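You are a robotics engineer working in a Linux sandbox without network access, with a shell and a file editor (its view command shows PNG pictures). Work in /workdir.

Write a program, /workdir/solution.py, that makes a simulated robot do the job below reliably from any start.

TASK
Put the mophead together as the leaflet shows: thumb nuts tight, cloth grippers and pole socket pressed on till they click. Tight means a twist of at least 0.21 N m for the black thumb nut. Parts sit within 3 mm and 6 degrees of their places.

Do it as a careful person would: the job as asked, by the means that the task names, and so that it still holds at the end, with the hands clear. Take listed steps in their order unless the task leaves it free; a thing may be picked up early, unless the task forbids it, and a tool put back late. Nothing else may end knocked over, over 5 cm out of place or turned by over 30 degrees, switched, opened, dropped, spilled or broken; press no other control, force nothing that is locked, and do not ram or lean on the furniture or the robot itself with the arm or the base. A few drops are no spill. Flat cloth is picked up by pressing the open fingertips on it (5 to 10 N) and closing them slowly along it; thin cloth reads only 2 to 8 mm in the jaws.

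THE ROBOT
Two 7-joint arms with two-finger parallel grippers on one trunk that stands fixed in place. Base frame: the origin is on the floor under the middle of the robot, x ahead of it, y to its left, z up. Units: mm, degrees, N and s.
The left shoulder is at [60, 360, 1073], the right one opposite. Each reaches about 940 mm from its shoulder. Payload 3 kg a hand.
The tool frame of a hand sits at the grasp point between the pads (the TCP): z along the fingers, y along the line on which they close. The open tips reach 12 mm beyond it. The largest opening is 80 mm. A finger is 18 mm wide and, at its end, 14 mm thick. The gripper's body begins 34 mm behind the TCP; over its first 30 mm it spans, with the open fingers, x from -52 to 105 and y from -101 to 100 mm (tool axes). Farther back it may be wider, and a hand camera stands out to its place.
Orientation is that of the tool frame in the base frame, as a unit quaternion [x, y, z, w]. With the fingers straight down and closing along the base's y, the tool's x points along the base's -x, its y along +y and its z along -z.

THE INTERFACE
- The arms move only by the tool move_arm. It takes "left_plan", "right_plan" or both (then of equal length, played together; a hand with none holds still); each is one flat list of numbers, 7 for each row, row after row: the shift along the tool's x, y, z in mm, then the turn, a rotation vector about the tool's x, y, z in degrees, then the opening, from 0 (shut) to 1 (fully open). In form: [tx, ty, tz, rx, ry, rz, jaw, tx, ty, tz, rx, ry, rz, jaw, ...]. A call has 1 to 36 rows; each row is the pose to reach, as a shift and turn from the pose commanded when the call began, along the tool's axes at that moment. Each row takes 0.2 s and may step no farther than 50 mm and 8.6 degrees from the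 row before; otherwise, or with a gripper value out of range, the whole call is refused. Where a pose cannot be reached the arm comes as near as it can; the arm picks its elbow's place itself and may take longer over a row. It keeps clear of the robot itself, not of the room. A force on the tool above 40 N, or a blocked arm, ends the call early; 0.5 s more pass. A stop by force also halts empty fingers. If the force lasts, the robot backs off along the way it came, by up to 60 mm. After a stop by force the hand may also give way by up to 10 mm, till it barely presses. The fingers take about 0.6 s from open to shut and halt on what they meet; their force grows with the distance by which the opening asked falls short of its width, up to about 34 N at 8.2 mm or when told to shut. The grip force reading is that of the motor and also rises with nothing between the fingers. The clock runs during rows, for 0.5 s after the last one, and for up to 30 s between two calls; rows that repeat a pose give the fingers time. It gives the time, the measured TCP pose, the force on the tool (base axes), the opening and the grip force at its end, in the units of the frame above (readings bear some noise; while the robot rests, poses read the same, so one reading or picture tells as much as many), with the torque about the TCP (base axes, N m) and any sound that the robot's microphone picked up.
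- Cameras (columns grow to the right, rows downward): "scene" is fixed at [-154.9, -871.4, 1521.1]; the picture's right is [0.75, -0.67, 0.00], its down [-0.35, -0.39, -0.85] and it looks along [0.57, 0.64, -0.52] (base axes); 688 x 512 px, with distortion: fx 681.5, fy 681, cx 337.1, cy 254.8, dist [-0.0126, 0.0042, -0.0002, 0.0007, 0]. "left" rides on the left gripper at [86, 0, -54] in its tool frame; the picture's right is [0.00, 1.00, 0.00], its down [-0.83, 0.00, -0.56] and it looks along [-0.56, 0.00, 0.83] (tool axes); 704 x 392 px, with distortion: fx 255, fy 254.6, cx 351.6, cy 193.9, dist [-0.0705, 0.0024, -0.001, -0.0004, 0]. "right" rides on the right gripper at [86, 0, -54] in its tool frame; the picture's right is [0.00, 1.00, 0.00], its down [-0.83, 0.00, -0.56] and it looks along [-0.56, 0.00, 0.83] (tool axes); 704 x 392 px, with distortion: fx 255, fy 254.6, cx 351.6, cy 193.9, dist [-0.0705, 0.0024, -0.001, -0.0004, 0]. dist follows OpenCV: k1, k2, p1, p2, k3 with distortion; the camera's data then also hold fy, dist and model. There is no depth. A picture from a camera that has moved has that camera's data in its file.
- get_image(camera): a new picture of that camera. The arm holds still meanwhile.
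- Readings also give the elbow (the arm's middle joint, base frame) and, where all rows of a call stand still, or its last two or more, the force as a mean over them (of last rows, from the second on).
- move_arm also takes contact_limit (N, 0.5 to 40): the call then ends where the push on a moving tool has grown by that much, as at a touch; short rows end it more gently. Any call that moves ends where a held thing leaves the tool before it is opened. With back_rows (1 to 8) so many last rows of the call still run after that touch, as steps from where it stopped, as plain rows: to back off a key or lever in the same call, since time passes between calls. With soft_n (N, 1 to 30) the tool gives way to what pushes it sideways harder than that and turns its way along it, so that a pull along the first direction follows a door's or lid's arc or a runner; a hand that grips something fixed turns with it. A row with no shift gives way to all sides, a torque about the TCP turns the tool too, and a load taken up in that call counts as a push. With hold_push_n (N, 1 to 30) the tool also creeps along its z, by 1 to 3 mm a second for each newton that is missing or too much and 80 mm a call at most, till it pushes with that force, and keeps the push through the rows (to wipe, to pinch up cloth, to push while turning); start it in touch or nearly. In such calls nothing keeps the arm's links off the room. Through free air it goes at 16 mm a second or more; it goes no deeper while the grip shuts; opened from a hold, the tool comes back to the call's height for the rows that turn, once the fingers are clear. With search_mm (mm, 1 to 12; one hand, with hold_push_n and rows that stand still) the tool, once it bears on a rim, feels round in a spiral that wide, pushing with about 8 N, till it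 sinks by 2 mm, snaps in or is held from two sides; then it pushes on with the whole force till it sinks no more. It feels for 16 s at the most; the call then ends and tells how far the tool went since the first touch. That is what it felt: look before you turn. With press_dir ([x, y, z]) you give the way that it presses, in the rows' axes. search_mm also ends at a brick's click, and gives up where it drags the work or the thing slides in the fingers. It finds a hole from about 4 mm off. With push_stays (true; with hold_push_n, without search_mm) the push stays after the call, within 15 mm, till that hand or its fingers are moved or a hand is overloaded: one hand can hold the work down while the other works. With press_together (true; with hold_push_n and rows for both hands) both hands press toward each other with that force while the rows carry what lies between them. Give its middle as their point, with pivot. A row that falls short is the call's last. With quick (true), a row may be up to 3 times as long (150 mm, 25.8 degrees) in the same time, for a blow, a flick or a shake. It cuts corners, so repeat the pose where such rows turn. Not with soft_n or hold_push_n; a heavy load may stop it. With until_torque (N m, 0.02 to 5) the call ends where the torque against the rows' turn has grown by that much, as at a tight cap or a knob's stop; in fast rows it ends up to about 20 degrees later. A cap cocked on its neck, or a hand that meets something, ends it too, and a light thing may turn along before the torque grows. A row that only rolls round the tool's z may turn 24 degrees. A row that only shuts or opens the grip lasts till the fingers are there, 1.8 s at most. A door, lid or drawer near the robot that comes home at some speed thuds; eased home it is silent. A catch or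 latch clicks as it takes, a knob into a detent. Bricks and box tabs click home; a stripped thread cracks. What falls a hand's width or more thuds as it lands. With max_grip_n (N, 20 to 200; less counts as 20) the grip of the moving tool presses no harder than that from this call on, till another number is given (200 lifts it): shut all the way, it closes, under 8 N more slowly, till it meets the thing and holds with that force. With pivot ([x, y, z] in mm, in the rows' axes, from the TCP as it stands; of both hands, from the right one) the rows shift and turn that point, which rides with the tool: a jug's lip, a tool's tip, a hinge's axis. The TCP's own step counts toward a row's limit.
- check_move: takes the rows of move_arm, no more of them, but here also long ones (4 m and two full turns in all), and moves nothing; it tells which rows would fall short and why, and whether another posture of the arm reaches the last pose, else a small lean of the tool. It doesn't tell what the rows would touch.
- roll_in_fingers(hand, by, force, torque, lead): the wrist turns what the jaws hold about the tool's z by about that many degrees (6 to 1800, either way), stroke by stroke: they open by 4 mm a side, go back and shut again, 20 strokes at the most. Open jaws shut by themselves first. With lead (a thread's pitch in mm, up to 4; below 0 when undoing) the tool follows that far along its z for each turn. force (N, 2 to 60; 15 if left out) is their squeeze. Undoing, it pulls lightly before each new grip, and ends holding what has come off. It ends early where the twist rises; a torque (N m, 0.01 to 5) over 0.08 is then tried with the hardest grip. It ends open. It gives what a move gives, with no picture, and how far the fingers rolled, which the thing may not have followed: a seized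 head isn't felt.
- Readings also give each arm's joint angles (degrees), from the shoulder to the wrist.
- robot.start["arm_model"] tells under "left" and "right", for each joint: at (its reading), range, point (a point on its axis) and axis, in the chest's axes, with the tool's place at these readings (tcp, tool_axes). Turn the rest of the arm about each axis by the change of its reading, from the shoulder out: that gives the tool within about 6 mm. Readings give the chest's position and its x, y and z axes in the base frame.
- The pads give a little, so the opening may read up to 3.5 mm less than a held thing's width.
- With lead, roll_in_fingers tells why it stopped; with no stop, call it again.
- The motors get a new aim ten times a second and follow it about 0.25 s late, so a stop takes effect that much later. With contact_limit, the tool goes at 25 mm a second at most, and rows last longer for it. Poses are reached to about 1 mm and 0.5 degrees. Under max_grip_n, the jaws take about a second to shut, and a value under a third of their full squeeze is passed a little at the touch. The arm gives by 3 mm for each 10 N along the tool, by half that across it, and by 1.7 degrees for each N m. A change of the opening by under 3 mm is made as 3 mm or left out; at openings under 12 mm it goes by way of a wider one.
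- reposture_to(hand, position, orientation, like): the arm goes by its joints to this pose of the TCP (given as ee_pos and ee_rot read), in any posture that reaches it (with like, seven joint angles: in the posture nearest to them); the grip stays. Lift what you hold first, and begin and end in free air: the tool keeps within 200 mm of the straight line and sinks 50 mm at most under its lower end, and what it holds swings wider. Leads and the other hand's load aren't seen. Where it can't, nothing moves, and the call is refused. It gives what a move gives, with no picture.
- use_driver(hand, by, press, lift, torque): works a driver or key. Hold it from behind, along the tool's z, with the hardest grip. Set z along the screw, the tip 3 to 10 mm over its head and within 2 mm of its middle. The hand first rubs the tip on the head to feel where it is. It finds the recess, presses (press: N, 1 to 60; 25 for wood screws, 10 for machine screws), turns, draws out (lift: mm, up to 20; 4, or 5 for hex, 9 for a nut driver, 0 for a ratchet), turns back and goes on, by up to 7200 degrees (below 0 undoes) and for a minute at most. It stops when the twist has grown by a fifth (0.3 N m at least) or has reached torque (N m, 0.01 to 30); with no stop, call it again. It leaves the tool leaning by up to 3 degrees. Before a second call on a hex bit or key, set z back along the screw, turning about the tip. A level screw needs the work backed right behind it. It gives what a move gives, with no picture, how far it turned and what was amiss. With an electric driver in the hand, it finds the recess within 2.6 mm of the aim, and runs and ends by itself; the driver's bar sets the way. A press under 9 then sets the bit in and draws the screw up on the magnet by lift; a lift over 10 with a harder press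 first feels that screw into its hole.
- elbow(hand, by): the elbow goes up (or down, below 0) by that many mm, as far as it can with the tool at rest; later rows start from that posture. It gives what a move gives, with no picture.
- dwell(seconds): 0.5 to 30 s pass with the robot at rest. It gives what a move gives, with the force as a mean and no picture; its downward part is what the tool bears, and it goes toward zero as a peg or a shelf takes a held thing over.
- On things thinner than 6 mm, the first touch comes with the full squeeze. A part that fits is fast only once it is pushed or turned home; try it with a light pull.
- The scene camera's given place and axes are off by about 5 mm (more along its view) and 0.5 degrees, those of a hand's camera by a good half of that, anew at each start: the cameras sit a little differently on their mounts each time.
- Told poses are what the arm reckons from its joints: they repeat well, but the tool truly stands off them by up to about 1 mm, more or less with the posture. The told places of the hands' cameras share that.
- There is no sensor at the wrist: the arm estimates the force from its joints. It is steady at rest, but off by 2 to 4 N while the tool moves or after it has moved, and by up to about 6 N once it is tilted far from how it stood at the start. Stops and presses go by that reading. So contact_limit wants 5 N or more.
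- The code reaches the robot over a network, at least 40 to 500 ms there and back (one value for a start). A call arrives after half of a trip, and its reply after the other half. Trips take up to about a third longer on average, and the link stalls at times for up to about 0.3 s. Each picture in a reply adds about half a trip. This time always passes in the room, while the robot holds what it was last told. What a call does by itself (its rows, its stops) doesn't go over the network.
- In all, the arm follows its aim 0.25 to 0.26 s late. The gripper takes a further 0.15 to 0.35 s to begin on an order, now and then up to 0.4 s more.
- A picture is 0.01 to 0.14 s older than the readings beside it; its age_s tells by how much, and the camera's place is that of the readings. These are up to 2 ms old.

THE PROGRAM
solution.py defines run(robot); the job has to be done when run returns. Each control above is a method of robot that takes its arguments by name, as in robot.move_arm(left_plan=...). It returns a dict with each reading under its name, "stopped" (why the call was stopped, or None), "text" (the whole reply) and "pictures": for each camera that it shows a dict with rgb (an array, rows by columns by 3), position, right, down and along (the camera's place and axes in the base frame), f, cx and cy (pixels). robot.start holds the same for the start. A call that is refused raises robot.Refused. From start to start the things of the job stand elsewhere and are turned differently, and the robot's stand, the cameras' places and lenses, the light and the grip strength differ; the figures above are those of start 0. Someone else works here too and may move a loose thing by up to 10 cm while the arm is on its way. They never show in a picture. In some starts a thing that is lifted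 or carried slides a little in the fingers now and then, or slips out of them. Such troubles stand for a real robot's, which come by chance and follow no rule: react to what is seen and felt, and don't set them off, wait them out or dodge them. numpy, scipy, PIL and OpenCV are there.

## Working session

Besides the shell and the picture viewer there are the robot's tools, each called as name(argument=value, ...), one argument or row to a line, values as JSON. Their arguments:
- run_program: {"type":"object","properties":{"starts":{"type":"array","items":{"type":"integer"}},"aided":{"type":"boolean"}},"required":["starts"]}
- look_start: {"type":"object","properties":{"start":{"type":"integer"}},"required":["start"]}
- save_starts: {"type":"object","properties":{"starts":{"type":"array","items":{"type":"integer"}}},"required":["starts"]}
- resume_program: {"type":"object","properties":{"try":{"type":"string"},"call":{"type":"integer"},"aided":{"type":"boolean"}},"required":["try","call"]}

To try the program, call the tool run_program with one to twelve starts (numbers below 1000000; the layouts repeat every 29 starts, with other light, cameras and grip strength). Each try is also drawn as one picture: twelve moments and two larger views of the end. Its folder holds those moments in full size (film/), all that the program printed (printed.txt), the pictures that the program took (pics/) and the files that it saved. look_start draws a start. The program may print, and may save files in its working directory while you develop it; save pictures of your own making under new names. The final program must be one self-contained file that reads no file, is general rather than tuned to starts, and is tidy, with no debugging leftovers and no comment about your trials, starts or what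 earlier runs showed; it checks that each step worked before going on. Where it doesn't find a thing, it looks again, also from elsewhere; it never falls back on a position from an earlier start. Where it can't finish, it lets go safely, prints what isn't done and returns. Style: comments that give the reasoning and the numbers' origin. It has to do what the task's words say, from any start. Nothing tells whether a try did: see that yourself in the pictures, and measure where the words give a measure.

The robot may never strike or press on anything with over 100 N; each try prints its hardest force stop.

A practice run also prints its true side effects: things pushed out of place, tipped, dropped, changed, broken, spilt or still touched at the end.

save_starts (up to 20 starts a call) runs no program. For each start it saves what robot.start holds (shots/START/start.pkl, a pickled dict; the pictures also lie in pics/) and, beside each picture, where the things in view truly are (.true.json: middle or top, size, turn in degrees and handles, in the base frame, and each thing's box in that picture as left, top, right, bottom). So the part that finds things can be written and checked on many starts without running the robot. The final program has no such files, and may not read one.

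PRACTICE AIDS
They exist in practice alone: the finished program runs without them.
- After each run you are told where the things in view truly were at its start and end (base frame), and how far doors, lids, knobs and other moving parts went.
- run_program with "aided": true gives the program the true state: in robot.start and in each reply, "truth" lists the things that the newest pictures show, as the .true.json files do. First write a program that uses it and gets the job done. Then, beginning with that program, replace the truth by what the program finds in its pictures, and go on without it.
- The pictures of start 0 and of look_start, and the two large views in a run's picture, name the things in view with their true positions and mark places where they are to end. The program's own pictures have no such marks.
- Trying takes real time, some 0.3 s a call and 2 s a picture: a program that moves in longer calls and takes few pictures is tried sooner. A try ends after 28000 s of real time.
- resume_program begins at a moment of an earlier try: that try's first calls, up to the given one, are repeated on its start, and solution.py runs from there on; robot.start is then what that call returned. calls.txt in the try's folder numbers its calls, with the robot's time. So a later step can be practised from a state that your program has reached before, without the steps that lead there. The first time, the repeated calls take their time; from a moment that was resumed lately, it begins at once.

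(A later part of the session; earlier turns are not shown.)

```bash
cd /workdir && ls && wc -l src/*.py && cat src/f_job.py
```

```text
build.sh
dev
pics
runs
shots
solution.py
src
src_019
src_020
src_022
src_025
start0
  248 src/a_geometry.py
  198 src/b_vision.py
  271 src/c_find.py
  171 src/d_motion.py
  177 src/e_plan.py
  506 src/f_job.py
 1571 total


# ---------------------------------------------------------------------------
# The job
# ---------------------------------------------------------------------------

# The stances from which the cameras see all of the bench, about 330 mm under them.
SURVEY = [("left", (440, 220, 967, 0, -34)), ("right", (440, -180, 967, 0, -34)), ("left", (620, 430, 978, 0, -22)),
          ("left", (640, 380, 980, -150, 0)), ("left", (655, 200, 992, 0, -18)), ("right", (655, -180, 992, 0, -18))]
NUT_RUN = 2160  # degrees: a nut that is set on its stud stands 6 mm over the plate, and the thread's pitch is 1 mm


class Job:
    def __init__(self, robot):
        self.arms = [Arm(robot, name) for name in HANDS]
        self.arm = self.arms[0]  # the one at work; the other is parked
        self.scene = Scene()
        self.calibrated = []
        self.clicked = []  # the seats whose parts were heard to click home
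        self.failed = []  # the stances of grasps that came to nothing

    # ----- getting about -----

    def travel(self, arm, to):
        """Goes from free air to free air by the lowest way that keeps 15 mm off everything."""
        if self.scene.leaflet is None:  # the first looks are taken from over all that stands on the bench
            return arm.go(to)
        room = self.scene.room()

        def clearance(stance):
            return room.clearance(stance, max(arm.opening, arm.width), arm.load)

        start = arm.stance
        enough = np.clip(min(clearance(start), clearance(to)) - 1, 2, 15)
        count = int(max(gap(start, to), 2 * np.abs(to - start)[3:].max()) / 20) + 2
        for height in np.arange(min(start[2], to[2], 1080), 1100, 20):
            first, second = (raised(stance, max(height - stance[2], 0)) for stance in (start, to))
            if all(clearance(stance) >= enough for stance in np.linspace(first, second, count)):
                break
        for stance in (first, second, to):
            if np.abs(stance - arm.stance).max() > 0.01:
                arm.go(stance)

    def other(self, arm):
        return self.arms[arm is self.arms[0]]

    def work_with(self, arm):
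        self.arm = arm
        self.travel(self.other(arm), self.other(arm).park)

    def withdraw(self, arm):
        """Straight up, out of the work."""
        arm.go(raised(arm.stance, max(50, 830 - arm.stance[2])))

    def stances_over(self, point, yaws=range(0, 360, 30), pitch=0):
        """Arms and stances that put the TCP at a point, the best first; staying as the hands are counts too."""
        room, choices = self.scene.room(), []
        for arm, yaw in itertools.product(self.arms, yaws):
            stance = arm.stance_at(point, yaw, pitch)
            merit = room.merit(arm, stance, 30)
            if merit is not None:
                choices.append((merit - (abs(stance[3] - arm.stance[3]) / 50 if arm is self.arm else 4), arm, stance))
        return [choice[1:] for choice in best_first(choices)]

    # ----- looking -----

    def survey(self):
        """Looks all over the bench and learns anew where everything is."""
        scene, views = self.scene, []
        for name, stance in SURVEY:
            arm = self.arms[HANDS.index(name)]
            self.travel(arm, np.array(stance, float))
            views.append(arm.look())
        self.find_frame(views)
        scene.leaflet, _ = find_leaflet(views, scene.frame, [scene.frame])
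        for arm in self.arms:
            if arm not in self.calibrated:
                views += self.calibrate(arm)
        scene.leaflet, _ = find_leaflet(views, scene.frame, [scene.frame])
        last_seen = [part.middle for part in scene.loose] + [at for arm in self.arms for at in arm.lost_at]
        self.find_parts(views[:len(SURVEY)])
        scene.map_clutter(views)
        for arm in self.arms:
            if arm.load:  # it hides a part of the bench, and after a trouble it is better taken anew
                self.set_down(arm, resting_pitch(arm.load))
                return self.survey()
        for kind in filter(self.missing, HANDLING):
            self.search(kind, views[:len(SURVEY)], last_seen)
            scene.map_clutter(views)

    def find_frame(self, views):
        scene = self.scene
        solids = scene.frame_solids()
        score, frame = max((hit for view in views for hit in find(view, "frame", [], solids=solids)),
                           key=lambda hit: hit[0], default=(0, None))
        if score < 0.45:
            raise Trouble("the frame is not to be seen")
        # The frame is alike from both ends; keep its ends named as they were.
        frame.at = turned(frame.at, 180 * (abs(wrap(frame.yaw - (scene.frame.yaw if scene.frame else 90))) > 90))
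        scene.frame = frame

    def calibrate(self, arm):
        """Four looks at the frame, from two heights and three sides, tell how the camera sits on the hand."""
        frame = self.scene.frame
        self.work_with(arm)
        views = []
        for ahead, height, yaw, pitch in ((0, 885, 0, -20), (10, 865, 45, 0), (10, 865, -45, 0), (20, 845, 0, 0)):
            self.travel(arm, np.array([frame.middle[0] + ahead, frame.middle[1], height, yaw, pitch]))
            views.append(arm.look())
        share, _ = fit(views, frame, [], level_play(frame, 10, 5), search=20, calibrate=True)
        if share < 0.75:
            arm.camera.error = np.eye(4)
            raise Trouble(f"the {arm.name} camera's looks at the frame do not agree")
        self.calibrated.append(arm)
        return views

    def missing(self, kind):
        """How many parts of a kind are neither mounted, held nor known to lie somewhere."""
        known = self.scene.mounted + self.scene.loose + [arm.load for arm in self.arms if arm.load]
        return sum(seat.kind == kind for seat in SEATS) - sum(thing.kind == kind for thing in known)

    def find_parts(self, views):
        """Finds the loose parts; the large ones first, as they may hide small ones."""
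        scene = self.scene
        scene.loose, scene.rests = [], []
        for kind in ("post", "plate", "socket", "cloth gripper", "ring", "nut"):
            others = scene.things()
            hits = [hit for view in views if self.missing(kind) for hit in find(view, kind, others)]
            for score, part in best_first(hits):
                if self.missing(kind) and score > 0.7 and all(thing.distance(part.middle) > 5 for thing in scene.loose):
                    if fit(views, part, others, level_play(part, 4, 4))[0] < 0.6:
                        continue  # the views do not agree: it lies some other way than it was thought to
                    scene.loose.append(part)
                    if kind == "plate" and part.middle[2] > BENCH + 10:
                        scene.rests = [Thing("rest", shifted(part.at, -16 * UP))]

    def search(self, kind, views, last_seen):
        """Looks for parts that have fallen or lie half hidden, from near by and three sides at each likely spot."""
        scene = self.scene
        gone = [at for at in last_seen if all(gap(at, part.middle) > 10 for part in scene.loose)]
        spots = [(score - min((gap(spot, at) for at in gone), default=0) / 250, spot) for score, spot in
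                 itertools.islice(stray_spots(views, kind, scene.things(), WORKSPACE, scene.outline), 60)]
        for _, spot in best_first(spots)[:5]:
            close, yaws = [], []
            for arm, stance in self.stances_over(spot + UP * HOVER) + self.stances_over(spot + UP * 2 * HOVER):
                if len(close) < 3 and all(abs(wrap(stance[3] - yaw)) > 70 for yaw in yaws):
                    self.work_with(arm)
                    if arm.reaches([stance]):
                        arm.opening = 80
                        self.travel(arm, stance)
                        close.append(arm.look())
                        yaws.append(stance[3])
            area = [(middle - 70, middle + 70) for middle in spot[:2]]
            for _, spot in itertools.islice(stray_spots(close, kind, scene.things(), area, scene.outline), 2):
                score, part = find_fallen(close, kind, scene.things(), spot)
                if score > 0.55:
                    scene.loose.append(part)
                    if not self.missing(kind):
                        return
                    break

    def locate(self, arm, part):
        """Looks at a loose part from near by, where it ought to lie within 10 mm."""
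        view = arm.look()
        search = 10 * view.lens[0, 0] / np.linalg.norm(part.middle - view.eye)
        share, count = fit([view], part, self.scene.things(part), level_play(part, 10, 10), search=search)
        if share < 0.68 or count < 25:
            raise Trouble(f"the {part.kind} is not where it was seen")
        return view

    def read_socket(self, socket):
        """Looks into one end of the socket and makes its axis point to the ribbed end, where the bore is wide."""
        for back in (0, 30, 60):
            choices = []
            for way in (socket.axis, -socket.axis):
                if way[2] > -0.5:  # the camera looks in at about 45 degrees
                    point = socket.middle + way * (35 + back) + UP * (35 + back)
                    choices += self.stances_over(point, [heading(-way)] if socket.leans else range(0, 360, 30))
            for arm, stance in choices[:1]:
                self.work_with(arm)
                arm.opening = 50
                self.travel(arm, stance)
                view = self.locate(arm, socket)
                ribs_near = bore_radius(view, socket) > 9.8  # the two ends read about 9.1 and 10.7 mm
                if ribs_near != (socket.axis @ (view.eye - socket.middle) > 0):
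                    socket.at = socket.at @ pose(rotation=spin((180, 0, 0)))
                return

    def follow_frame(self, arm, view):
        frame = self.scene.frame
        seen = Thing("frame", frame.at, frame.solids)
        others = self.scene.things(frame) + ([arm.load.within(view.tool)] if arm.load else [])
        share, count = fit([view], seen, others, level_play(frame, 5, 2), search=15)
        if share < 0.55 or count < 60:
            raise Trouble("the frame is not where it was seen")
        frame.at = seen.at

    def follow_load(self, arm, view, taken):
        """Finds the held part between the jaws, whose closing shifts it by up to 3 mm from where it was taken."""
        part = arm.load.within(view.tool)
        share, _ = fit([view], part, self.scene.things(), level_play(part, 2, 3), search=10)
        seen = part.within(np.linalg.inv(view.tool))
        if share < 0.3 or np.linalg.norm(seen.middle - taken.middle) > 4.5:
            raise Trouble(f"the {part.kind} has slid in the jaws")
        arm.load = seen

    def inspect(self, seat, rest=0):
        """Looks, from up to three sides, whether a part sits in its seat or at most so much over it."""
        scene = self.scene
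        for arm, stance in self.stances_over(place(scene.frame.at, (*seat.middle[:2], seat.top + 55)))[:9:3]:
            self.work_with(arm)
            self.travel(arm, stance)
            view = arm.look()
            self.follow_frame(arm, view)
            part = Thing(seat.kind, shifted(scene.frame.at @ seat.at, UP * rest))
            others = [Thing("frame", scene.frame.at, scene.frame_solids(seat)), *scene.things(scene.frame)]
            share, count = fit([view], part, others, [0.3, 0.3, 3 + rest, 2, 2, 0], search=6 + 1.5 * rest)
            if share > 0.55 and count > 25 and -2 < part.middle[2] - BENCH - seat.middle[2] < rest + 2:
                return True
        return False

    # ----- handling -----

    def reachable(self, grasps):
        """The best of these grasps that the arm itself says it can go through; those that failed before come last."""
        def failures(grasp):
            return sum(np.abs(grasp.stance - stance).max() < 8 for stance in self.failed)

        for grasp in sorted(best_first(grasps), key=failures)[:10]:
            way = [raised(grasp.stance, HOVER), grasp.stance]
            if grasp.part.upright and grasp.next is not None:
                way += [way[0], raised(grasp.next, HOVER), grasp.next]
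            self.work_with(grasp.arm)
            if grasp.arm.reaches(way):
                return grasp
        return None

    def take(self, grasp):
        """Brings the open jaws round a part, looking at it on the way down, and lifts it."""
        arm, part = grasp.arm, grasp.part
        grip = np.linalg.inv(tool_at(grasp.stance)) @ part.at
        arm.opening = min(grasp.width + 12, 80)
        self.failed.append(grasp.stance)
        self.travel(arm, raised(grasp.stance, HOVER))
        self.locate(arm, part)
        stance = stance_for(part.at, grip, grasp.stance[3])
        arm.settle(raised(stance, HOVER))
        if arm.move(raised(stance, 1), step=5, contact_limit=8):
            raise Trouble(f"the hand met something on its way down to the {part.kind}")
        arm.settle(stance)
        arm.grip(0)
        if not -4.5 < arm.width - grasp.width < 2.5:  # the pads give by up to 3.5 mm
            raise Trouble(f"the jaws closed to {arm.width} mm where the {part.kind} was")
        self.failed.pop()
        self.scene.loose.remove(part)
        arm.load = part.within(np.linalg.inv(arm.tool))
        arm.load.at[1, 3] = grip[1, 3]  # the jaws have centred it
        arm.go(raised(arm.stance, HOVER - 10))

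    def set_down(self, arm, pitch, suits=lambda part: True):
        """Puts the held part on the nearest free spot where it lies in a way that suits."""
        scene = self.scene
        self.work_with(arm)
        for stance in itertools.islice(scene.free_stances(arm, pitch), 300):
            if suits(settled(arm.load.within(tool_at(stance)))) and arm.reaches([raised(stance, 50), stance]):
                self.travel(arm, raised(stance, 50))
                arm.go(raised(stance, 20))
                arm.lower(24)
                scene.loose.append(settled(arm.load.within(arm.tool)))
                arm.let_go()
                return self.withdraw(arm)
        raise Trouble(f"there is no free spot for the {arm.load.kind}")

    def make_room(self, parts):
        """Lays a neighbour aside that keeps the hands from one of these parts."""
        scene = self.scene
        for part, neighbour in itertools.product(parts, scene.loose):
            if 0 < gap(part.middle, neighbour.middle) < 150 and scene.grasps(self.arms, part, neighbour):
                grasp = self.reachable(scene.grasps(self.arms, neighbour))
                if grasp:
                    self.take(grasp)
                    return self.set_down(grasp.arm, grasp.stance[4], lambda laid: gap(laid.middle, part.middle) > 150)
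        raise Trouble(f"no hand can get at the {parts[0].kind}")

    def fetch(self, seat):
        """Picks up a part for a seat, after standing it up or laying it where there is room, if need be."""
        def easy_to_take(part):
            return any(scene.room().clearance(grasp.stance, grasp.width + 12) > 7
                       for grasp in scene.useful_grasps(self.arms, part, seat))

        scene = self.scene
        for _ in range(8):
            parts = [part for part in scene.loose if part.kind == seat.kind]
            if not parts:
                raise Trouble(f"no loose {seat.kind} is to be seen")
            if seat.kind == "socket":
                self.read_socket(parts[0])
            parts = [part for part in parts if part.upright] or parts
            grasp = (self.reachable(grasp for part in parts for grasp in scene.useful_grasps(self.arms, part, seat))
                     or self.reachable(grasp for part in parts for grasp in scene.grasps(self.arms, part)))
            if grasp is None:
                self.make_room(parts)
                continue
            self.take(grasp)
            if grasp.next is not None and grasp.part.upright:
                return grasp.arm
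            self.set_down(grasp.arm, grasp.stance[4] if grasp.next is None else grasp.next, easy_to_take)
        raise Trouble(f"the {seat.kind} could not be taken as it has to be")

    def put(self, arm, seat):
        """Brings the held part into its seat, by eye and then by feel, and lets go."""
        scene, handling, taken = self.scene, HANDLING[seat.kind], arm.load
        for _, stance in scene.seatings(arm, seat, taken.at, scene.room()):
            if arm.reaches([raised(stance, HOVER), stance]):
                break
        else:
            raise Trouble(f"the {arm.name} hand cannot bring the {seat.kind} to its place")
        goal = np.linalg.inv(scene.frame.at) @ tool_at(stance) @ taken.at
        self.travel(arm, raised(stance, handling.entry + 30))

        def over_seat(height):
            return raised(stance_for(scene.frame.at @ goal, arm.load.at, arm.stance[3]), height)

        def height():
            return arm.load.within(arm.tool).middle[2] - BENCH - seat.middle[2]

        clicks = arm.clicks
        for _ in range(2):
            for look in range(3):
                view = arm.look()
                self.follow_frame(arm, view)
                self.follow_load(arm, view, taken)
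                if not look:
                    arm.go(over_seat(height()))
                    arm.go(over_seat(handling.entry + 4))
                elif np.abs(arm.miss(over_seat(handling.entry + 4))[:2]).max() < 0.5:
                    break
                arm.settle(over_seat(handling.entry + 4))
            arm.lower(handling.entry + 6)
            for feeling in ({"rows": 6 + handling.entry // 3}, {"search_mm": 3}):
                if height() > handling.rest + 2.5:  # a light push slides it off a chamfer, a spiral off a rim
                    arm.bear_down(8, **feeling)
            if arm.clicks > clicks or height() < handling.rest + 2.5:
                arm.let_go()
                scene.set_mounted([*scene.mounted, seat])
                self.withdraw(arm)
                self.clicked += [seat] * (arm.clicks > clicks)
                return
            arm.go(raised(arm.stance, handling.entry + 25 - height()))
        raise Trouble(f"the {seat.kind} does not go into its place")

    def touch_down(self, arm, stance):
        """Shuts the fingers and sets them on something that is part of the frame, at about that stance."""
        frame = self.scene.frame
        on_frame = np.linalg.inv(frame.at) @ tool_at(stance)
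        self.work_with(arm)
        arm.opening = 0
        self.travel(arm, raised(stance, 45))
        self.follow_frame(arm, arm.look())
        stance = raised(stance_of(frame.at @ on_frame, stance[3]), 10)
        arm.go(stance)
        arm.settle(stance)
        arm.lower(16)

    def press_home(self, seat):
        """Presses a part down with the shut fingers till it clicks. In the jaws it could not right itself."""
        rest = HANDLING[seat.kind].rest
        top = place(self.scene.frame.at, (*seat.middle[:2], seat.top + rest))
        for arm, stance in self.stances_over(top + UP * (tip_depth(0) + 5))[:2]:
            clicks = arm.clicks
            self.touch_down(arm, raised(stance, -5))
            arm.push(rest + 12, 31)  # push fits take up to 25 N; the arm gives by 3 mm for each 10 N
            self.withdraw(arm)
            if arm.clicks > clicks:
                return self.clicked.append(seat)
        raise Trouble(f"the {seat.kind} does not click")

    def hold_frame(self, helper, end):
        """Holds the light frame down by one end, leaning away from its middle as far as there is room."""
        frame = self.scene.frame
        point, room = place(frame.at, (124 * end, 0, 14.7)), self.scene.room(frame)
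        stances = [helper.stance_at(point + UP * tip_depth(pitch), heading(frame.middle - point), pitch)
                   for pitch in (16, 12, 8, 4, 0)]
        self.touch_down(helper, max(stances, key=lambda stance: min(room.clearance(stance, 0), 8)))
        helper.bear_down(15, rows=6, push_stays=True)

    def tighten(self, seat):
        """One hand turns the nut stroke by stroke, while the other holds the frame by its far end."""
        frame = self.scene.frame
        inward = heading(frame.at[:3, :3] @ -seat.middle)
        arm = self.arms[HANDS.index("right" if inward > 0 else "left")]
        helper = self.other(arm)
        self.hold_frame(helper, -np.sign(seat.middle[0]))

        def stance(turn, height=0):  # the tips stay 2.5 mm over the plate
            return np.array([*place(frame.at, seat.middle + UP * (9 + height)), inward + turn, 0])

        self.arm, arm.opening = arm, 38.5
        self.travel(arm, stance(0, 50))
        self.follow_frame(arm, arm.look())
        arm.go(stance(0, 22))
        if arm.move(stance(0), step=5, contact_limit=8):
            raise Trouble("the hand met something on its way down to the nut")
        swing = next((swing for swing in (60, 50, 40, 30) if arm.reaches([stance(swing + 3), stance(-swing - 3)])), 20)

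        def stroke(**options):
            """Turns the nut clockwise once; gives how far the hand got."""
            arm.go(stance(swing), turn=8)
            arm.settle(stance(swing))
            arm.grip(0)
            if abs(arm.width - 27) > 3:
                raise Trouble(f"the jaws closed to {arm.width} mm on the nut")
            arm.move(arm.stance - (0, 0, 0, 2 * swing, 0), **options)
            swept = inward + swing - arm.stance[3]
            arm.let_go()
            return swept

        # The twist reading is too noisy to end the run down; on a seated nut the pads slip at 0.4 to 0.6 N m,
        # which does no harm. Then the nut has to stand 0.3 N m, well over the 0.21 asked, twice in a row.
        for _ in range(int(np.ceil(NUT_RUN / (2 * swing))) + 1):
            stroke(turn=8)
        held = 0
        for _ in range(10):
            held = held + 1 if stroke(turn=3, until_torque=0.3) < 25 else 0
            if held == 2:
                break
        arm.go(stance(0))
        self.withdraw(arm)
        self.withdraw(helper)
        if held < 2:
            raise Trouble("the nut does not get tight")

    # ----- the leaflet's steps -----

    def mount(self, seat):
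        """Does one step, or what is left of it."""
        scene, rest = self.scene, HANDLING[seat.kind].rest
        for part in scene.loose:  # one that fell may have found its place by itself
            if part.kind == seat.kind and part.upright and gap(part.middle, place(scene.frame.at, seat.middle)) < 3 \
                    and part.middle[2] - BENCH - seat.middle[2] < rest + 2 and seat not in scene.mounted:
                scene.loose.remove(part)
                scene.set_mounted([*scene.mounted, seat])
        if seat not in scene.mounted:
            self.put(self.fetch(seat), seat)
        if not self.inspect(seat, rest):
            scene.set_mounted([other for other in scene.mounted if other is not seat])
            raise Trouble(f"the {seat.kind} does not sit in its place")
        if seat.kind == "nut":
            self.tighten(seat)
        elif rest and seat not in self.clicked:
            self.press_home(seat)
        if rest and not self.inspect(seat):
            raise Trouble(f"the {seat.kind} has not gone all the way down")

    def clear_hands(self):
        """Takes both hands out of the work; where one is in the other's way, a second round frees it."""
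        for arm in self.arms:
            if not arm.load and arm.opening == 0 and arm.width > 4:
                with contextlib.suppress(Trouble):
                    arm.let_go()
        for arm in self.arms:
            if arm.stance[2] < 900:
                with contextlib.suppress(Trouble):
                    self.withdraw(arm)
        for arm in self.arms * 2:
            with contextlib.suppress(Trouble):
                self.travel(arm, arm.park)

    def empty_hands(self):
        """Sets down what is still held: on a free spot, or else on whatever lies under it."""
        for arm in self.arms:
            if arm.load:
                with contextlib.suppress(Trouble):
                    self.set_down(arm, resting_pitch(arm.load))
            if arm.load:
                with contextlib.suppress(Trouble):
                    arm.lower(arm.stance[2] - BENCH)
                    arm.let_go()

    def assemble(self, steps):
        """Works through the steps and strikes them off. After any trouble it looks over the bench and tries again."""
        troubles, lost = 0, True
        while steps and troubles < 10:
            try:
                if lost:
                    self.survey()
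                self.mount(steps[0])
                steps.pop(0)
                troubles, lost = 0, False
            except Trouble as trouble:
                print(f"Looking again: {trouble}.")
                troubles, lost = troubles + 1, True
                self.clear_hands()

    def run(self):
        steps = list(SEATS)
        try:
            self.assemble(steps)
        finally:
            self.empty_hands()
            self.clear_hands()
            print("Not done: " + ", ".join(seat.kind for seat in steps) if steps else "The mophead is put together.")


def run(robot):
    Job(robot).run()
```

```bash
cd /workdir && cat src/e_plan.py
```

```text
# ---------------------------------------------------------------------------
# The bench as the robot knows it, and the stances that it allows
# ---------------------------------------------------------------------------

# For each kind, in mm and degrees: the width that the jaws close on, and how far up its axis they take it;
# how far over its seat it first meets the frame, and how far over it it comes to rest before it is pressed
# or screwed home; the lean from which it still drops upright, about half of that at which it would topple.
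Handling = collections.namedtuple("Handling", "width hold entry rest lean")
HANDLING = {"cloth gripper": Handling(29, 7, 7, 1.5, 20), "post": Handling(18, 15, 14, 0, 18),
            "plate": Handling(42, 4.5, 42, 0, 40), "nut": Handling(28, 3, 11, 6, 35),
            "ring": Handling(30, 3, 34, 0, 35), "socket": Handling(28, 22, 21, 11, 12)}

# The leaflet's steps in their order; each seat is a part at its place in the frame's axes.
SEATS = [*[Thing("cloth gripper", pose((*hole, 16))) for hole in HOLES],
         Thing("post", pose((0, 0, 43))), Thing("plate", pose((0, 0, 33))),
         *[Thing("nut", pose((*stud, 43))) for stud in STUDS],
         Thing("ring", pose((0, 0, 43))), Thing("socket", pose((0, 0, 85)))]

HOVER = 72  # over a grasp: the camera sees the part in front of the fingers and its neighbours around it
BODY = PALM + CAMERA_BODY + WRIST

# A way to take a part. next is the stance at its seat or, for a part that has to be stood up first, the pitch
# at which to let go of it; None where the part is only to be laid elsewhere.
Grasp = collections.namedtuple("Grasp", "merit arm part stance width next")


def best_first(choices):
    return sorted(choices, key=lambda choice: -choice[0])


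def tip_depth(pitch):
    """How far the lowest corner of the fingers lies under the TCP."""
    return 12.3 * np.cos(np.radians(pitch)) + 9.5 * abs(np.sin(np.radians(pitch)))


def standing_pitch(load, tilt):
    """The pitch at which a hand can set its load on the bench with about that tilt, and by how much it misses it."""
    choices = [(np.inf, 0)]
    for pitch in range(-50, 50, 5):
        tool = tool_at([0, 0, 0, 0, pitch])
        part = load.within(tool)
        if Thing("hand", tool, BODY).bottom > min(part.bottom, -tip_depth(pitch)) + 6:
            choices.append((abs(part.tilt - tilt), pitch))
    return min(choices)[::-1]


def resting_pitch(load):
    """The pitch at which a hand sets its load down upright or, failing that, nearest to another of its rests."""
    choices = [standing_pitch(load, tilt) for tilt in TILTS[load.kind]]
    return choices[0][0] if choices[0][1] <= HANDLING[load.kind].lean else min(choices, key=lambda item: item[1])[0]


class Room:
    """All that a hand has to keep clear of."""

    def __init__(self, things, clutter, doubtful):
        self.things = things
        self.sure = np.concatenate([clutter, *[thing.wire() for thing in things]])
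        self.points = np.concatenate([self.sure, doubtful])

    def clearance(self, stance, opening, load=None, wary=True):
        """The least distance of the hand and its load from anything, up to 30 mm. Only the tips may near the bench."""
        tool = tool_at(stance)
        moving = [Thing("hand", tool, BODY + fingers(round(opening)))] + ([load.within(tool)] if load else [])
        corners = np.concatenate([thing.corners() for thing in moving])
        low, high = corners.min(axis=0) - 30, corners.max(axis=0) + 30
        points = self.points if wary else self.sure
        near = points[np.all((points > low) & (points < high), axis=1)]
        corners = corners[corners[:, 2] < 1010]  # nothing stands higher than the leaflet
        return min(Thing("hand", tool, BODY).bottom - BENCH,
                   *[thing.distance(near).min(initial=30) for thing in moving],
                   *[thing.distance(corners).min(initial=30) for thing in self.things])

    def merit(self, arm, stance, opening, load=None):
        """How good a stance is; None if it will not do. Room counts most, and doubtful room is the last resort."""
        strain = arm.strain(stance)
        for wary in (True, False) if strain <= 1 else ():
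            clearance = self.clearance(stance, opening, load, wary)
            if clearance > 2:
                return min(clearance, 15) - 6 * strain ** 2 - 40 * (not wary)
        return None


class Scene:
    """The frame with what is mounted on it, the loose parts, and everything else."""

    def __init__(self):
        self.frame = self.leaflet = self.outline = None
        self.mounted, self.loose, self.rests = [], [], []
        self.clutter = self.doubtful = np.zeros((0, 3))

    def things(self, *without):
        return [thing for thing in (self.frame, *self.loose, *self.rests, self.leaflet)
                if thing is not None and thing not in without]

    def room(self, *without):
        return Room(self.things(*without), self.clutter, self.doubtful)

    def map_clutter(self, views):
        self.clutter, self.doubtful, self.outline = find_clutter(views, self.things(self.leaflet), self.leaflet)

    def frame_solids(self, without=None):
        return SHAPES["frame"] + [Solid(place(seat.at, solid.points), solid.colour)
                                  for seat in self.mounted if seat is not without for solid in seat.solids]

    def set_mounted(self, seats):
        self.mounted = seats
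        self.frame.solids = self.frame_solids()

    def grasps(self, arms, part, *without):
        """All ways to take a part, the best first.

        The hand leans, or takes a long part off its middle or by its ends, where nothing else leaves it room.
        """
        handling, room = HANDLING[part.kind], self.room(part, *without)
        hold, level = part.middle + handling.hold * part.axis, spin(UP * part.yaw)[:, 0]
        if part.kind == "plate":
            ways = [(hold - offset * way * level, 90 - 90 * way, handling.width, offset / 4)  # not under the camera
                    for offset in (0, 25, 50) for way in (1, -1)]
        elif part.leans:
            length = np.ptp(part.corners() @ part.axis)
            ways = [(hold - share * length * level, turn, handling.width, 8 * share)
                    for share in ((0, 0.3, 0.6) if part.kind == "socket" else [0]) for turn in (0, 180)]
            ways += [(part.middle, turn, length, 4) for turn in (90, -90) if abs(part.tilt - 90) < 8]
        else:
            ways = [(hold, turn, handling.width, 0) for turn in range(0, 360, 15)]
        pitches = (0, 15, -15, -30) + (() if part.upright else (-40, -45, -50))
        grasps = []
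        for arm, (point, turn, width, flaw), pitch in itertools.product(arms, ways, pitches):
            stance = arm.stance_at(point, part.yaw + turn, pitch)
            stance[:2] -= 5 * tool_at(stance)[:2, 2]
            # The tips end 7 mm under that point, where they stay off the frame at the seat; or well under the
            # middle of something round. They always stay 2.5 mm over what the part lies on.
            stance[2] = max(point[2] - (10 if part.leans else 7.3), part.bottom + 2.5) + tip_depth(pitch)
            merit = room.merit(arm, stance, min(width + 12, 80))
            if merit is not None:
                grasps.append(Grasp(merit - flaw - abs(pitch) / 2.5, arm, part, stance, width, None))
        return best_first(grasps)

    def seatings(self, arm, seat, grip, room):
        """The stances at which an arm can bring a part that it holds so into a seat, each with its merit."""
        goal = self.frame.at @ seat.at
        turns = (0, 180) if seat.kind in ("post", "plate") else range(0, 360, 15)
        stances = [stance_for(turned(goal, turn), grip, arm.easy_yaw(goal[:3, 3])) for turn in turns]
        rated = [(room.merit(arm, raised(stance, 6), HANDLING[seat.kind].width + 8), stance) for stance in stances]
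        return best_first(item for item in rated if item[0] is not None)

    def useful_grasps(self, arms, part, seat):
        """The best few ways to take a part that bring it into a seat, or a quarter turn nearer to standing up."""
        def extended(grasp):
            load = part.within(np.linalg.inv(tool_at(grasp.stance)))
            if part.upright:
                for merit, stance in self.seatings(grasp.arm, seat, load.at, room)[:1]:
                    yield grasp._replace(merit=grasp.merit + merit - gap(grasp.stance, stance) / 40, next=stance)
            else:
                pitch, miss = standing_pitch(load, 90 if part.tilt > 135 else 0)
                if miss <= HANDLING[part.kind].lean:
                    yield grasp._replace(merit=grasp.merit - miss / 2, next=pitch)

        room = self.room(part)
        return best_first(better for arm in arms for better in itertools.islice(
            itertools.chain.from_iterable(map(extended, self.grasps([arm], part))), 5))

    def free_stances(self, arm, pitch):
        """Stances at which an arm can set its load down on the bare bench, the nearest first."""
        room = self.room()
        spots = level_grid(WORKSPACE, 30, BENCH).reshape(-1, 3)
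        for spot in sorted(spots[inset(self.outline, spots) > 70], key=lambda spot: gap(spot, arm.stance)):
            if np.linalg.norm(room.points[:, :2] - spot[:2], axis=1).min() < 50 or self.leaflet.distance(spot) < 80:
                continue
            stances = [np.array([*spot, arm.easy_yaw(spot) + turn, pitch]) for turn in range(-120, 121, 30)]
            for stance in sorted(stances, key=arm.strain):
                stance[2] += max(BENCH - arm.load.within(tool_at(stance)).bottom, tip_depth(pitch))
                if arm.strain(stance) < 0.8 and room.clearance(raised(stance, 6), arm.width + 12, arm.load) > 11:
                    yield stance
```

```bash
cd /workdir && cat src/c_find.py
```

```text
# ---------------------------------------------------------------------------
# Finding: the parts, the leaflet and whatever else stands about
# ---------------------------------------------------------------------------

UPRIGHT, LYING = np.eye(3), spin((0, 90, 0))
# How each kind lies on the bench: its turn, the height of its origin, and the yaws to try.
RESTS = {
    "frame": [(UPRIGHT, 0, range(0, 180, 5))],
    "cloth gripper": [(UPRIGHT, 8, [0])],
    "post": [(UPRIGHT, 28, range(0, 180, 15))],
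    "plate": [(UPRIGHT, 16, range(0, 180, 6))],  # on its wooden rest, which is 12 mm high
    "nut": [(UPRIGHT, 6, [0])],
    "ring": [(UPRIGHT, 6, [0])],
    "socket": [(LYING, 14, range(0, 180, 12)), (UPRIGHT, 35, [0])],
}
# The tilts at which each kind can come to rest, from its shape.
TILTS = {"cloth gripper": (0, 58, 90, 180), "post": (0, 95.5), "plate": (0,), "nut": (0, 90, 180),
         "ring": (0, 90), "socket": (0, 90, 180)}
MAIN_COLOUR = {"frame": BLUE, "cloth gripper": WHITE, "post": BLACK, "plate": WHITE, "nut": BLACK,
               "ring": YELLOW, "socket": BLUE}
WORKSPACE = ((200, 880), (-460, 560))  # x and y of the bench that the two hands can reach


def likeness(colours, colour):
    """1 where colours are this colour in some light, falling to 0 at 0.3 from it."""
    colour = np.array(colour)
    light = np.clip(colours @ colour / (colour @ colour), 0.6, 1.25)
    return np.clip(1 - np.linalg.norm(colours - light[..., None] * colour, axis=-1) / 0.3, 0, 1)


def hidden(view, things, colour=UNKNOWN):
    """A mask of the picture: what the hand and these things cover (or could show that colour), with a 4 px rim."""
    grid = np.mgrid[0:view.size[1]:3, 0:view.size[0]:3][::-1]
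    colours, solid = view.draw(view.rays(grid.reshape(2, -1).T + 1), things)
    met = (solid >= 0) & (likeness(colours, colour) != 0)
    met = cv2.dilate(met.reshape(grid.shape[1:]).astype(np.uint8), np.ones((3, 3), np.uint8))
    return met.repeat(3, axis=0).repeat(3, axis=1)[:view.size[1], :view.size[0]] > 0


def look_up(view, image, points, outside=0):
    """An image's values where points appear in the view."""
    pixels = view.project(points)
    x, y = np.moveaxis(np.clip(pixels.round().astype(int), 0, view.size - 1), -1, 0)
    return np.where(view.inside(pixels), image[y, x], outside)


def level_grid(area, step, height):
    x, y = np.meshgrid(np.arange(*area[0], step), np.arange(*area[1], step), indexing="ij")
    return np.dstack([x, y, np.full(x.shape, float(height))])


def blobs(view, kind, rest, mask, area):
    """Poses at which a patch of the kind's colour and outline stands out from what is around it."""
    turned, height, yaws = rest
    grid = level_grid(area, 2, BENCH + height + 10 * (kind == "frame"))
    seen = look_up(view, likeness(view.image, MAIN_COLOUR[kind]) * ~mask, grid).astype(np.float32)
    responses = []
    for yaw in yaws:
        outline = Thing(kind, pose(rotation=spin(UP * yaw) @ turned)).corners()[:, 1::-1] / 2
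        half = int(np.abs(outline).max()) + 5
        inner = cv2.fillConvexPoly(np.zeros((2 * half + 1,) * 2, np.float32),
                                   cv2.convexHull((outline + half).round().astype(np.int32)), 1)
        rim = cv2.dilate(inner, np.ones((7, 7), np.uint8)) - inner
        responses.append(cv2.filter2D(seen, -1, inner / inner.sum() - rim / rim.sum()))
    best, which = np.max(responses, axis=0), np.argmax(responses, axis=0)
    found = []
    while best.max() > 0.2 and len(found) < 8:
        cell = np.unravel_index(best.argmax(), best.shape)
        found.append(pose((*grid[cell][:2], BENCH + height), spin(UP * yaws[which[cell]]) @ turned))
        best[np.linalg.norm(grid - grid[cell], axis=2) < 1.5 * half + 8] = 0
    return found


def colour_share(view, thing, others):
    """The share of a thing's picture that has its main colour."""
    pixels = view.project(thing.corners())
    low, high = pixels.min(axis=0), pixels.max(axis=0)
    pixels = low + np.mgrid[0:1:24j, 0:1:24j].reshape(2, -1).T * (high - low)
    pixels = pixels[view.inside(pixels)]
    if not len(pixels):
        return 0.0
    main = [i for i, solid in enumerate(thing.solids) if tuple(solid.colour) == MAIN_COLOUR[thing.kind]]
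    own = np.isin(view.draw(view.rays(pixels), [thing, *others])[1], main)
    return float(np.mean(likeness(view.read(pixels[own]), MAIN_COLOUR[thing.kind]) > 0.3)) if own.any() else 0.0


def star_depth(view, thing):
    """How much darker the middle of a cloth gripper's top is than its rim, where the star's rays end."""
    circle = np.array([(np.cos(a), np.sin(a), 0) for a in np.radians(np.arange(0, 360, 15))])
    middle, rim = (view.read(view.project(place(thing.at, circle * r + UP * 8)))[:, 0] for r in (1, 9))
    return 1 - middle.mean() / np.percentile(rim, 75)


def level_play(thing, shift, yaw):
    """The play of a thing that rests on something level; a round one that stands has no yaw to find."""
    has_yaw = thing.kind in ("frame", "post", "plate") or thing.leans
    return [shift, shift, 0, 0, 0, yaw * has_yaw]


def find(view, kind, others, area=WORKSPACE, solids=None):
    """The things of a kind that a view shows within an area, the surest first, each with its score."""
    mask = hidden(view, others)
    found = []
    for rest in RESTS[kind]:
        for at in blobs(view, kind, rest, mask, area):
            scale = view.lens[0, 0] / np.linalg.norm(at[:3, 3] - view.eye)  # px to the mm
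            # A standing post leans away in the picture, which hides its yaw from the blob search.
            tall = rest[1] > 20
            guesses = [Thing(kind, pose(at[:3, 3], spin(UP * yaw) @ rest[0])) for yaw in rest[2]] if tall \
                else [Thing(kind, at, solids)]
            search = (22 if tall else 6) * scale
            edges = [Edges(view, guess, others) for guess in guesses]
            thing = guesses[np.argmax([e.best_shift(search)[1] if len(e.points) > 15 else -1 for e in edges])]
            share, count = fit([view], thing, others, level_play(thing, 15, 10), search=search)
            whole = len(Edges(view, thing, [], bare=True).points)
            score = share * min(colour_share(view, thing, others) / 0.7, 1) * min(count / (0.7 * whole + 1), 1)
            if kind == "cloth gripper" and star_depth(view, thing) < 0.08:
                score = 0
            found.append((score, thing))
    return sorted(found, key=lambda item: -item[0])


def stray_spots(views, kind, things, area, bench):
    """Points over the bench where the views agree on a kind's colour that no known thing accounts for.

    Yields each with its score, the surest first.
    """
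    ground = level_grid(area, 4, BENCH).reshape(-1, 3)
    points = np.concatenate([ground[inset(bench, ground) > 0] + UP * height for height in range(6, 60, 6)])
    votes = []
    for view in views:
        seen = likeness(view.image, MAIN_COLOUR[kind]) * ~hidden(view, things, MAIN_COLOUR[kind])
        seen = cv2.GaussianBlur(seen, (0, 0), 4 * view.lens[0, 0] / (view.eye[2] - BENCH))  # over 4 mm
        votes.append(look_up(view, np.where(hidden(view, []), np.nan, seen), points, np.nan))
    score = np.nansum(votes, axis=0) / (np.isfinite(votes).sum(axis=0) + 0.5)
    reach = np.linalg.norm(Thing(kind, pose()).corners(), axis=1).max() + 10
    while score.max(initial=0) > 0.1:
        best, spot = score.max(), points[score.argmax()]
        taken = np.linalg.norm(points - spot, axis=1) < reach
        for _ in range(5):  # on to the middle of the patch
            near = np.linalg.norm(points - spot, axis=1) < reach
            spot = np.average(points[near], axis=0, weights=score[near] ** 4)
        yield best, spot
        score[taken | near] = 0


def settled(part, floor=BENCH):
    """How a part comes to lie that is let go on a level: it tips over its lowest point into its nearest rest."""
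    corners = part.corners()
    foot, side = corners[corners[:, 2].argmin()], np.cross(UP, part.axis)
    tilt = min(TILTS[part.kind], key=lambda tilt: abs(tilt - part.tilt))
    turn = spin(side / (np.linalg.norm(side) + 1e-9) * (tilt - part.tilt))
    part = Thing(part.kind, pose(foot + turn @ (part.middle - foot), turn @ part.at[:3, :3]))
    return Thing(part.kind, shifted(part.at, UP * (floor - part.bottom)))


def find_fallen(views, kind, others, spot):
    """The part that close views show at about a spot, however it has come to lie; and its score."""
    found = []
    for tilt in TILTS[kind]:
        for yaw in range(0, 360, 30) if tilt % 180 else range(0, 180, 20) if kind in ("post", "plate") else [0]:
            part = Thing(kind, pose(spot, spin(UP * yaw) @ spin((tilt, 0, 0))))
            fit(views, part, others, [8, 8, 8, 15, 15, 15], search=20)
            share, count = fit(views, part, others, [3, 3, 3, 10, 10, 10])
            colour = np.mean([colour_share(view, part, others) for view in views])
            if part.bottom > BENCH - 4:
                score = share * min(colour / 0.6, 1) * min(count / 100, 1)
                found.append(((score - 0.5) * count, score, part))  # each edge counts for or against the pose
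    _, score, part = max(found, key=lambda item: item[0], default=(0, 0, None))
    if part and min(abs(tilt - part.tilt) for tilt in TILTS[kind]) < 6:
        level = settled(part, BENCH if part.bottom < BENCH + 3 else part.bottom)
        part.at = pose((*part.middle[:2], level.middle[2]), level.at[:3, :3])
    return score, part


def bore_radius(view, socket):
    """The radius of the socket's bore at the end that faces the camera: there its dark gives way to the wall."""
    to_eye = view.eye - socket.middle
    end = socket.middle + 35 * socket.axis * np.sign(socket.axis @ to_eye)
    across = np.cross(socket.axis, to_eye) / np.linalg.norm(np.cross(socket.axis, to_eye))
    radii = np.arange(7.5, 13, 0.1)
    # To the sides, where an error in the socket's place along its axis changes nothing.
    ways = np.array([spin(socket.axis * angle) @ across for angle in (-16, -8, 0, 8, 16)])
    profiles = [view.read(view.project(end + radii[:, None, None] * side * ways)).sum(axis=2).mean(axis=1)
                for side in (-1, 1)]
    return np.mean([radii[4:-4][np.argmax(profile[8:] - profile[:-8])] for profile in profiles])


LEAFLET_LEAN = 36.0  # from upright, measured in pictures


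def leaflet_at(foot, yaw):
    """The leaflet as a wedge with no ends, whose sloping face rises from a point of its foot."""
    back = 265 * np.tan(np.radians(LEAFLET_LEAN))
    wedge = [(x, y, z) for y in (-330, 330) for x, z in ((0, 0), (back, 265), (back + 20, 0))]
    return Thing("leaflet", pose(foot, spin(UP * yaw)), [Solid(wedge, (1.0, 0.14))])


def find_leaflet(views, frame, things):
    """The leaflet stands behind the frame. Its print lines up in all views only on its true plane."""
    prints = []
    for view in views:
        light = view.image[..., 0]
        detail = cv2.GaussianBlur(light, (0, 0), 1.5) - cv2.GaussianBlur(light, (0, 0), 6)
        prints.append(np.where(hidden(view, things), np.nan, detail))
    face = level_grid(((10, 120), (-170, 170)), 5, 0).reshape(-1, 3) @ spin((0, LEAFLET_LEAN - 90, 0)).T

    def agreement(x, yaw):
        points = place(pose((x, frame.middle[1], BENCH), spin(UP * yaw)), face)
        seen = np.array([look_up(view, image, points, np.nan) for view, image in zip(views, prints)])
        count, seen = np.isfinite(seen).sum(axis=0), np.nan_to_num(seen)
        power = np.sum(seen ** 2, axis=0)
        return np.sum(seen.sum(axis=0) ** 2 - power) / (np.sum(power * np.maximum(count - 1, 0)) + 1)

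    x, yaw = max(itertools.product(frame.middle[0] + np.arange(60, 330, 4), range(-9, 10, 3)),
                 key=lambda guess: agreement(*guess))
    x, yaw = max(itertools.product(x + np.arange(-4, 5), yaw + np.arange(-3, 4)),
                 key=lambda guess: agreement(*guess))
    return leaflet_at((x, frame.middle[1], BENCH), yaw), agreement(x, yaw)


def bare_bench(view):
    """A mask of the picture: the bench itself, which is smooth, bright and of no hue, and the tape on it."""
    light, hue = np.moveaxis(cv2.GaussianBlur(view.image, (0, 0), 1.0), -1, 0)
    slope = cv2.blur(np.hypot(*np.gradient(light)), (3, 3))
    bare = (light > 0.6) & (np.abs(hue) < 0.11) & (slope < 0.016)
    tape = cv2.dilate(((light > 0.62) & (hue < -0.6)).astype(np.uint8), np.ones((11, 11), np.uint8))
    return cv2.morphologyEx(tape | bare, cv2.MORPH_OPEN, np.ones((7, 7), np.uint8)) > 0


def find_clutter(views, things, leaflet):
    """Points that other things on the bench fill: the views do not see past them to the bare bench.

    Over a broad thing they cannot, however low it is, so there the points over 40 mm are doubtful.
    Gives the sure points, the doubtful ones, and the corners of the bench as far as it was seen.
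    """
    # Each pixel votes: -1 for empty, 1 for filled, 0 where the hand or a known thing is in the way.
    ballots = [np.where(hidden(view, things), 0, np.where(bare_bench(view), -1, 1)) for view in views]

    def votes(points):
        cast = np.array([look_up(view, ballot, points) for view, ballot in zip(views, ballots)])
        return np.sum(cast > 0, axis=0), np.sum(cast < 0, axis=0)

    ground = level_grid(WORKSPACE, 5, BENCH)
    before_leaflet = leaflet.distance(ground + UP) > 12
    filled, empty = votes(ground)
    _, patch = cv2.connectedComponents(((empty > filled) & before_leaflet).astype(np.uint8))
    bare = ground[patch == 1 + np.bincount(patch.ravel())[1:].argmax()][:, :2]
    bench = cv2.convexHull(np.r_[bare, bare + (100, 0)].astype(np.float32))  # it goes on under what stands at the back
    standing = (inset(bench, ground) > 8) & before_leaflet & (filled >= 2)
    for thing in things:
        standing &= thing.distance(ground + UP * 8) > 12
    layers = {}
    for height in (4, 16, 28, 40, 52, 66, 82, 100, 120):
        filled, empty = votes(ground + UP * height)
        standing &= filled >= 2 * empty
        standing = cv2.morphologyEx(standing.astype(np.uint8), cv2.MORPH_OPEN, np.ones((3, 3), np.uint8)) > 0
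        layers[height + 8] = standing.copy()  # up to the next layer, about
    _, patch, sizes, _ = cv2.connectedComponentsWithStats(layers[12].astype(np.uint8))
    broad = sizes[patch, 2:4].max(axis=-1) * 5 > 70
    sure, doubtful = ([ground[layer & ((broad & (height > 40)) == doubt)] + UP * height
                       for height, layer in layers.items()] for doubt in (False, True))
    return np.concatenate(sure), np.concatenate(doubtful), bench


def inset(outline, points):
    """How far points lie inside an outline on the bench."""
    spots = np.reshape(points, (-1, 3))[:, :2]
    return np.reshape([cv2.pointPolygonTest(outline, tuple(spot), True) for spot in spots], np.shape(points)[:-1])
```

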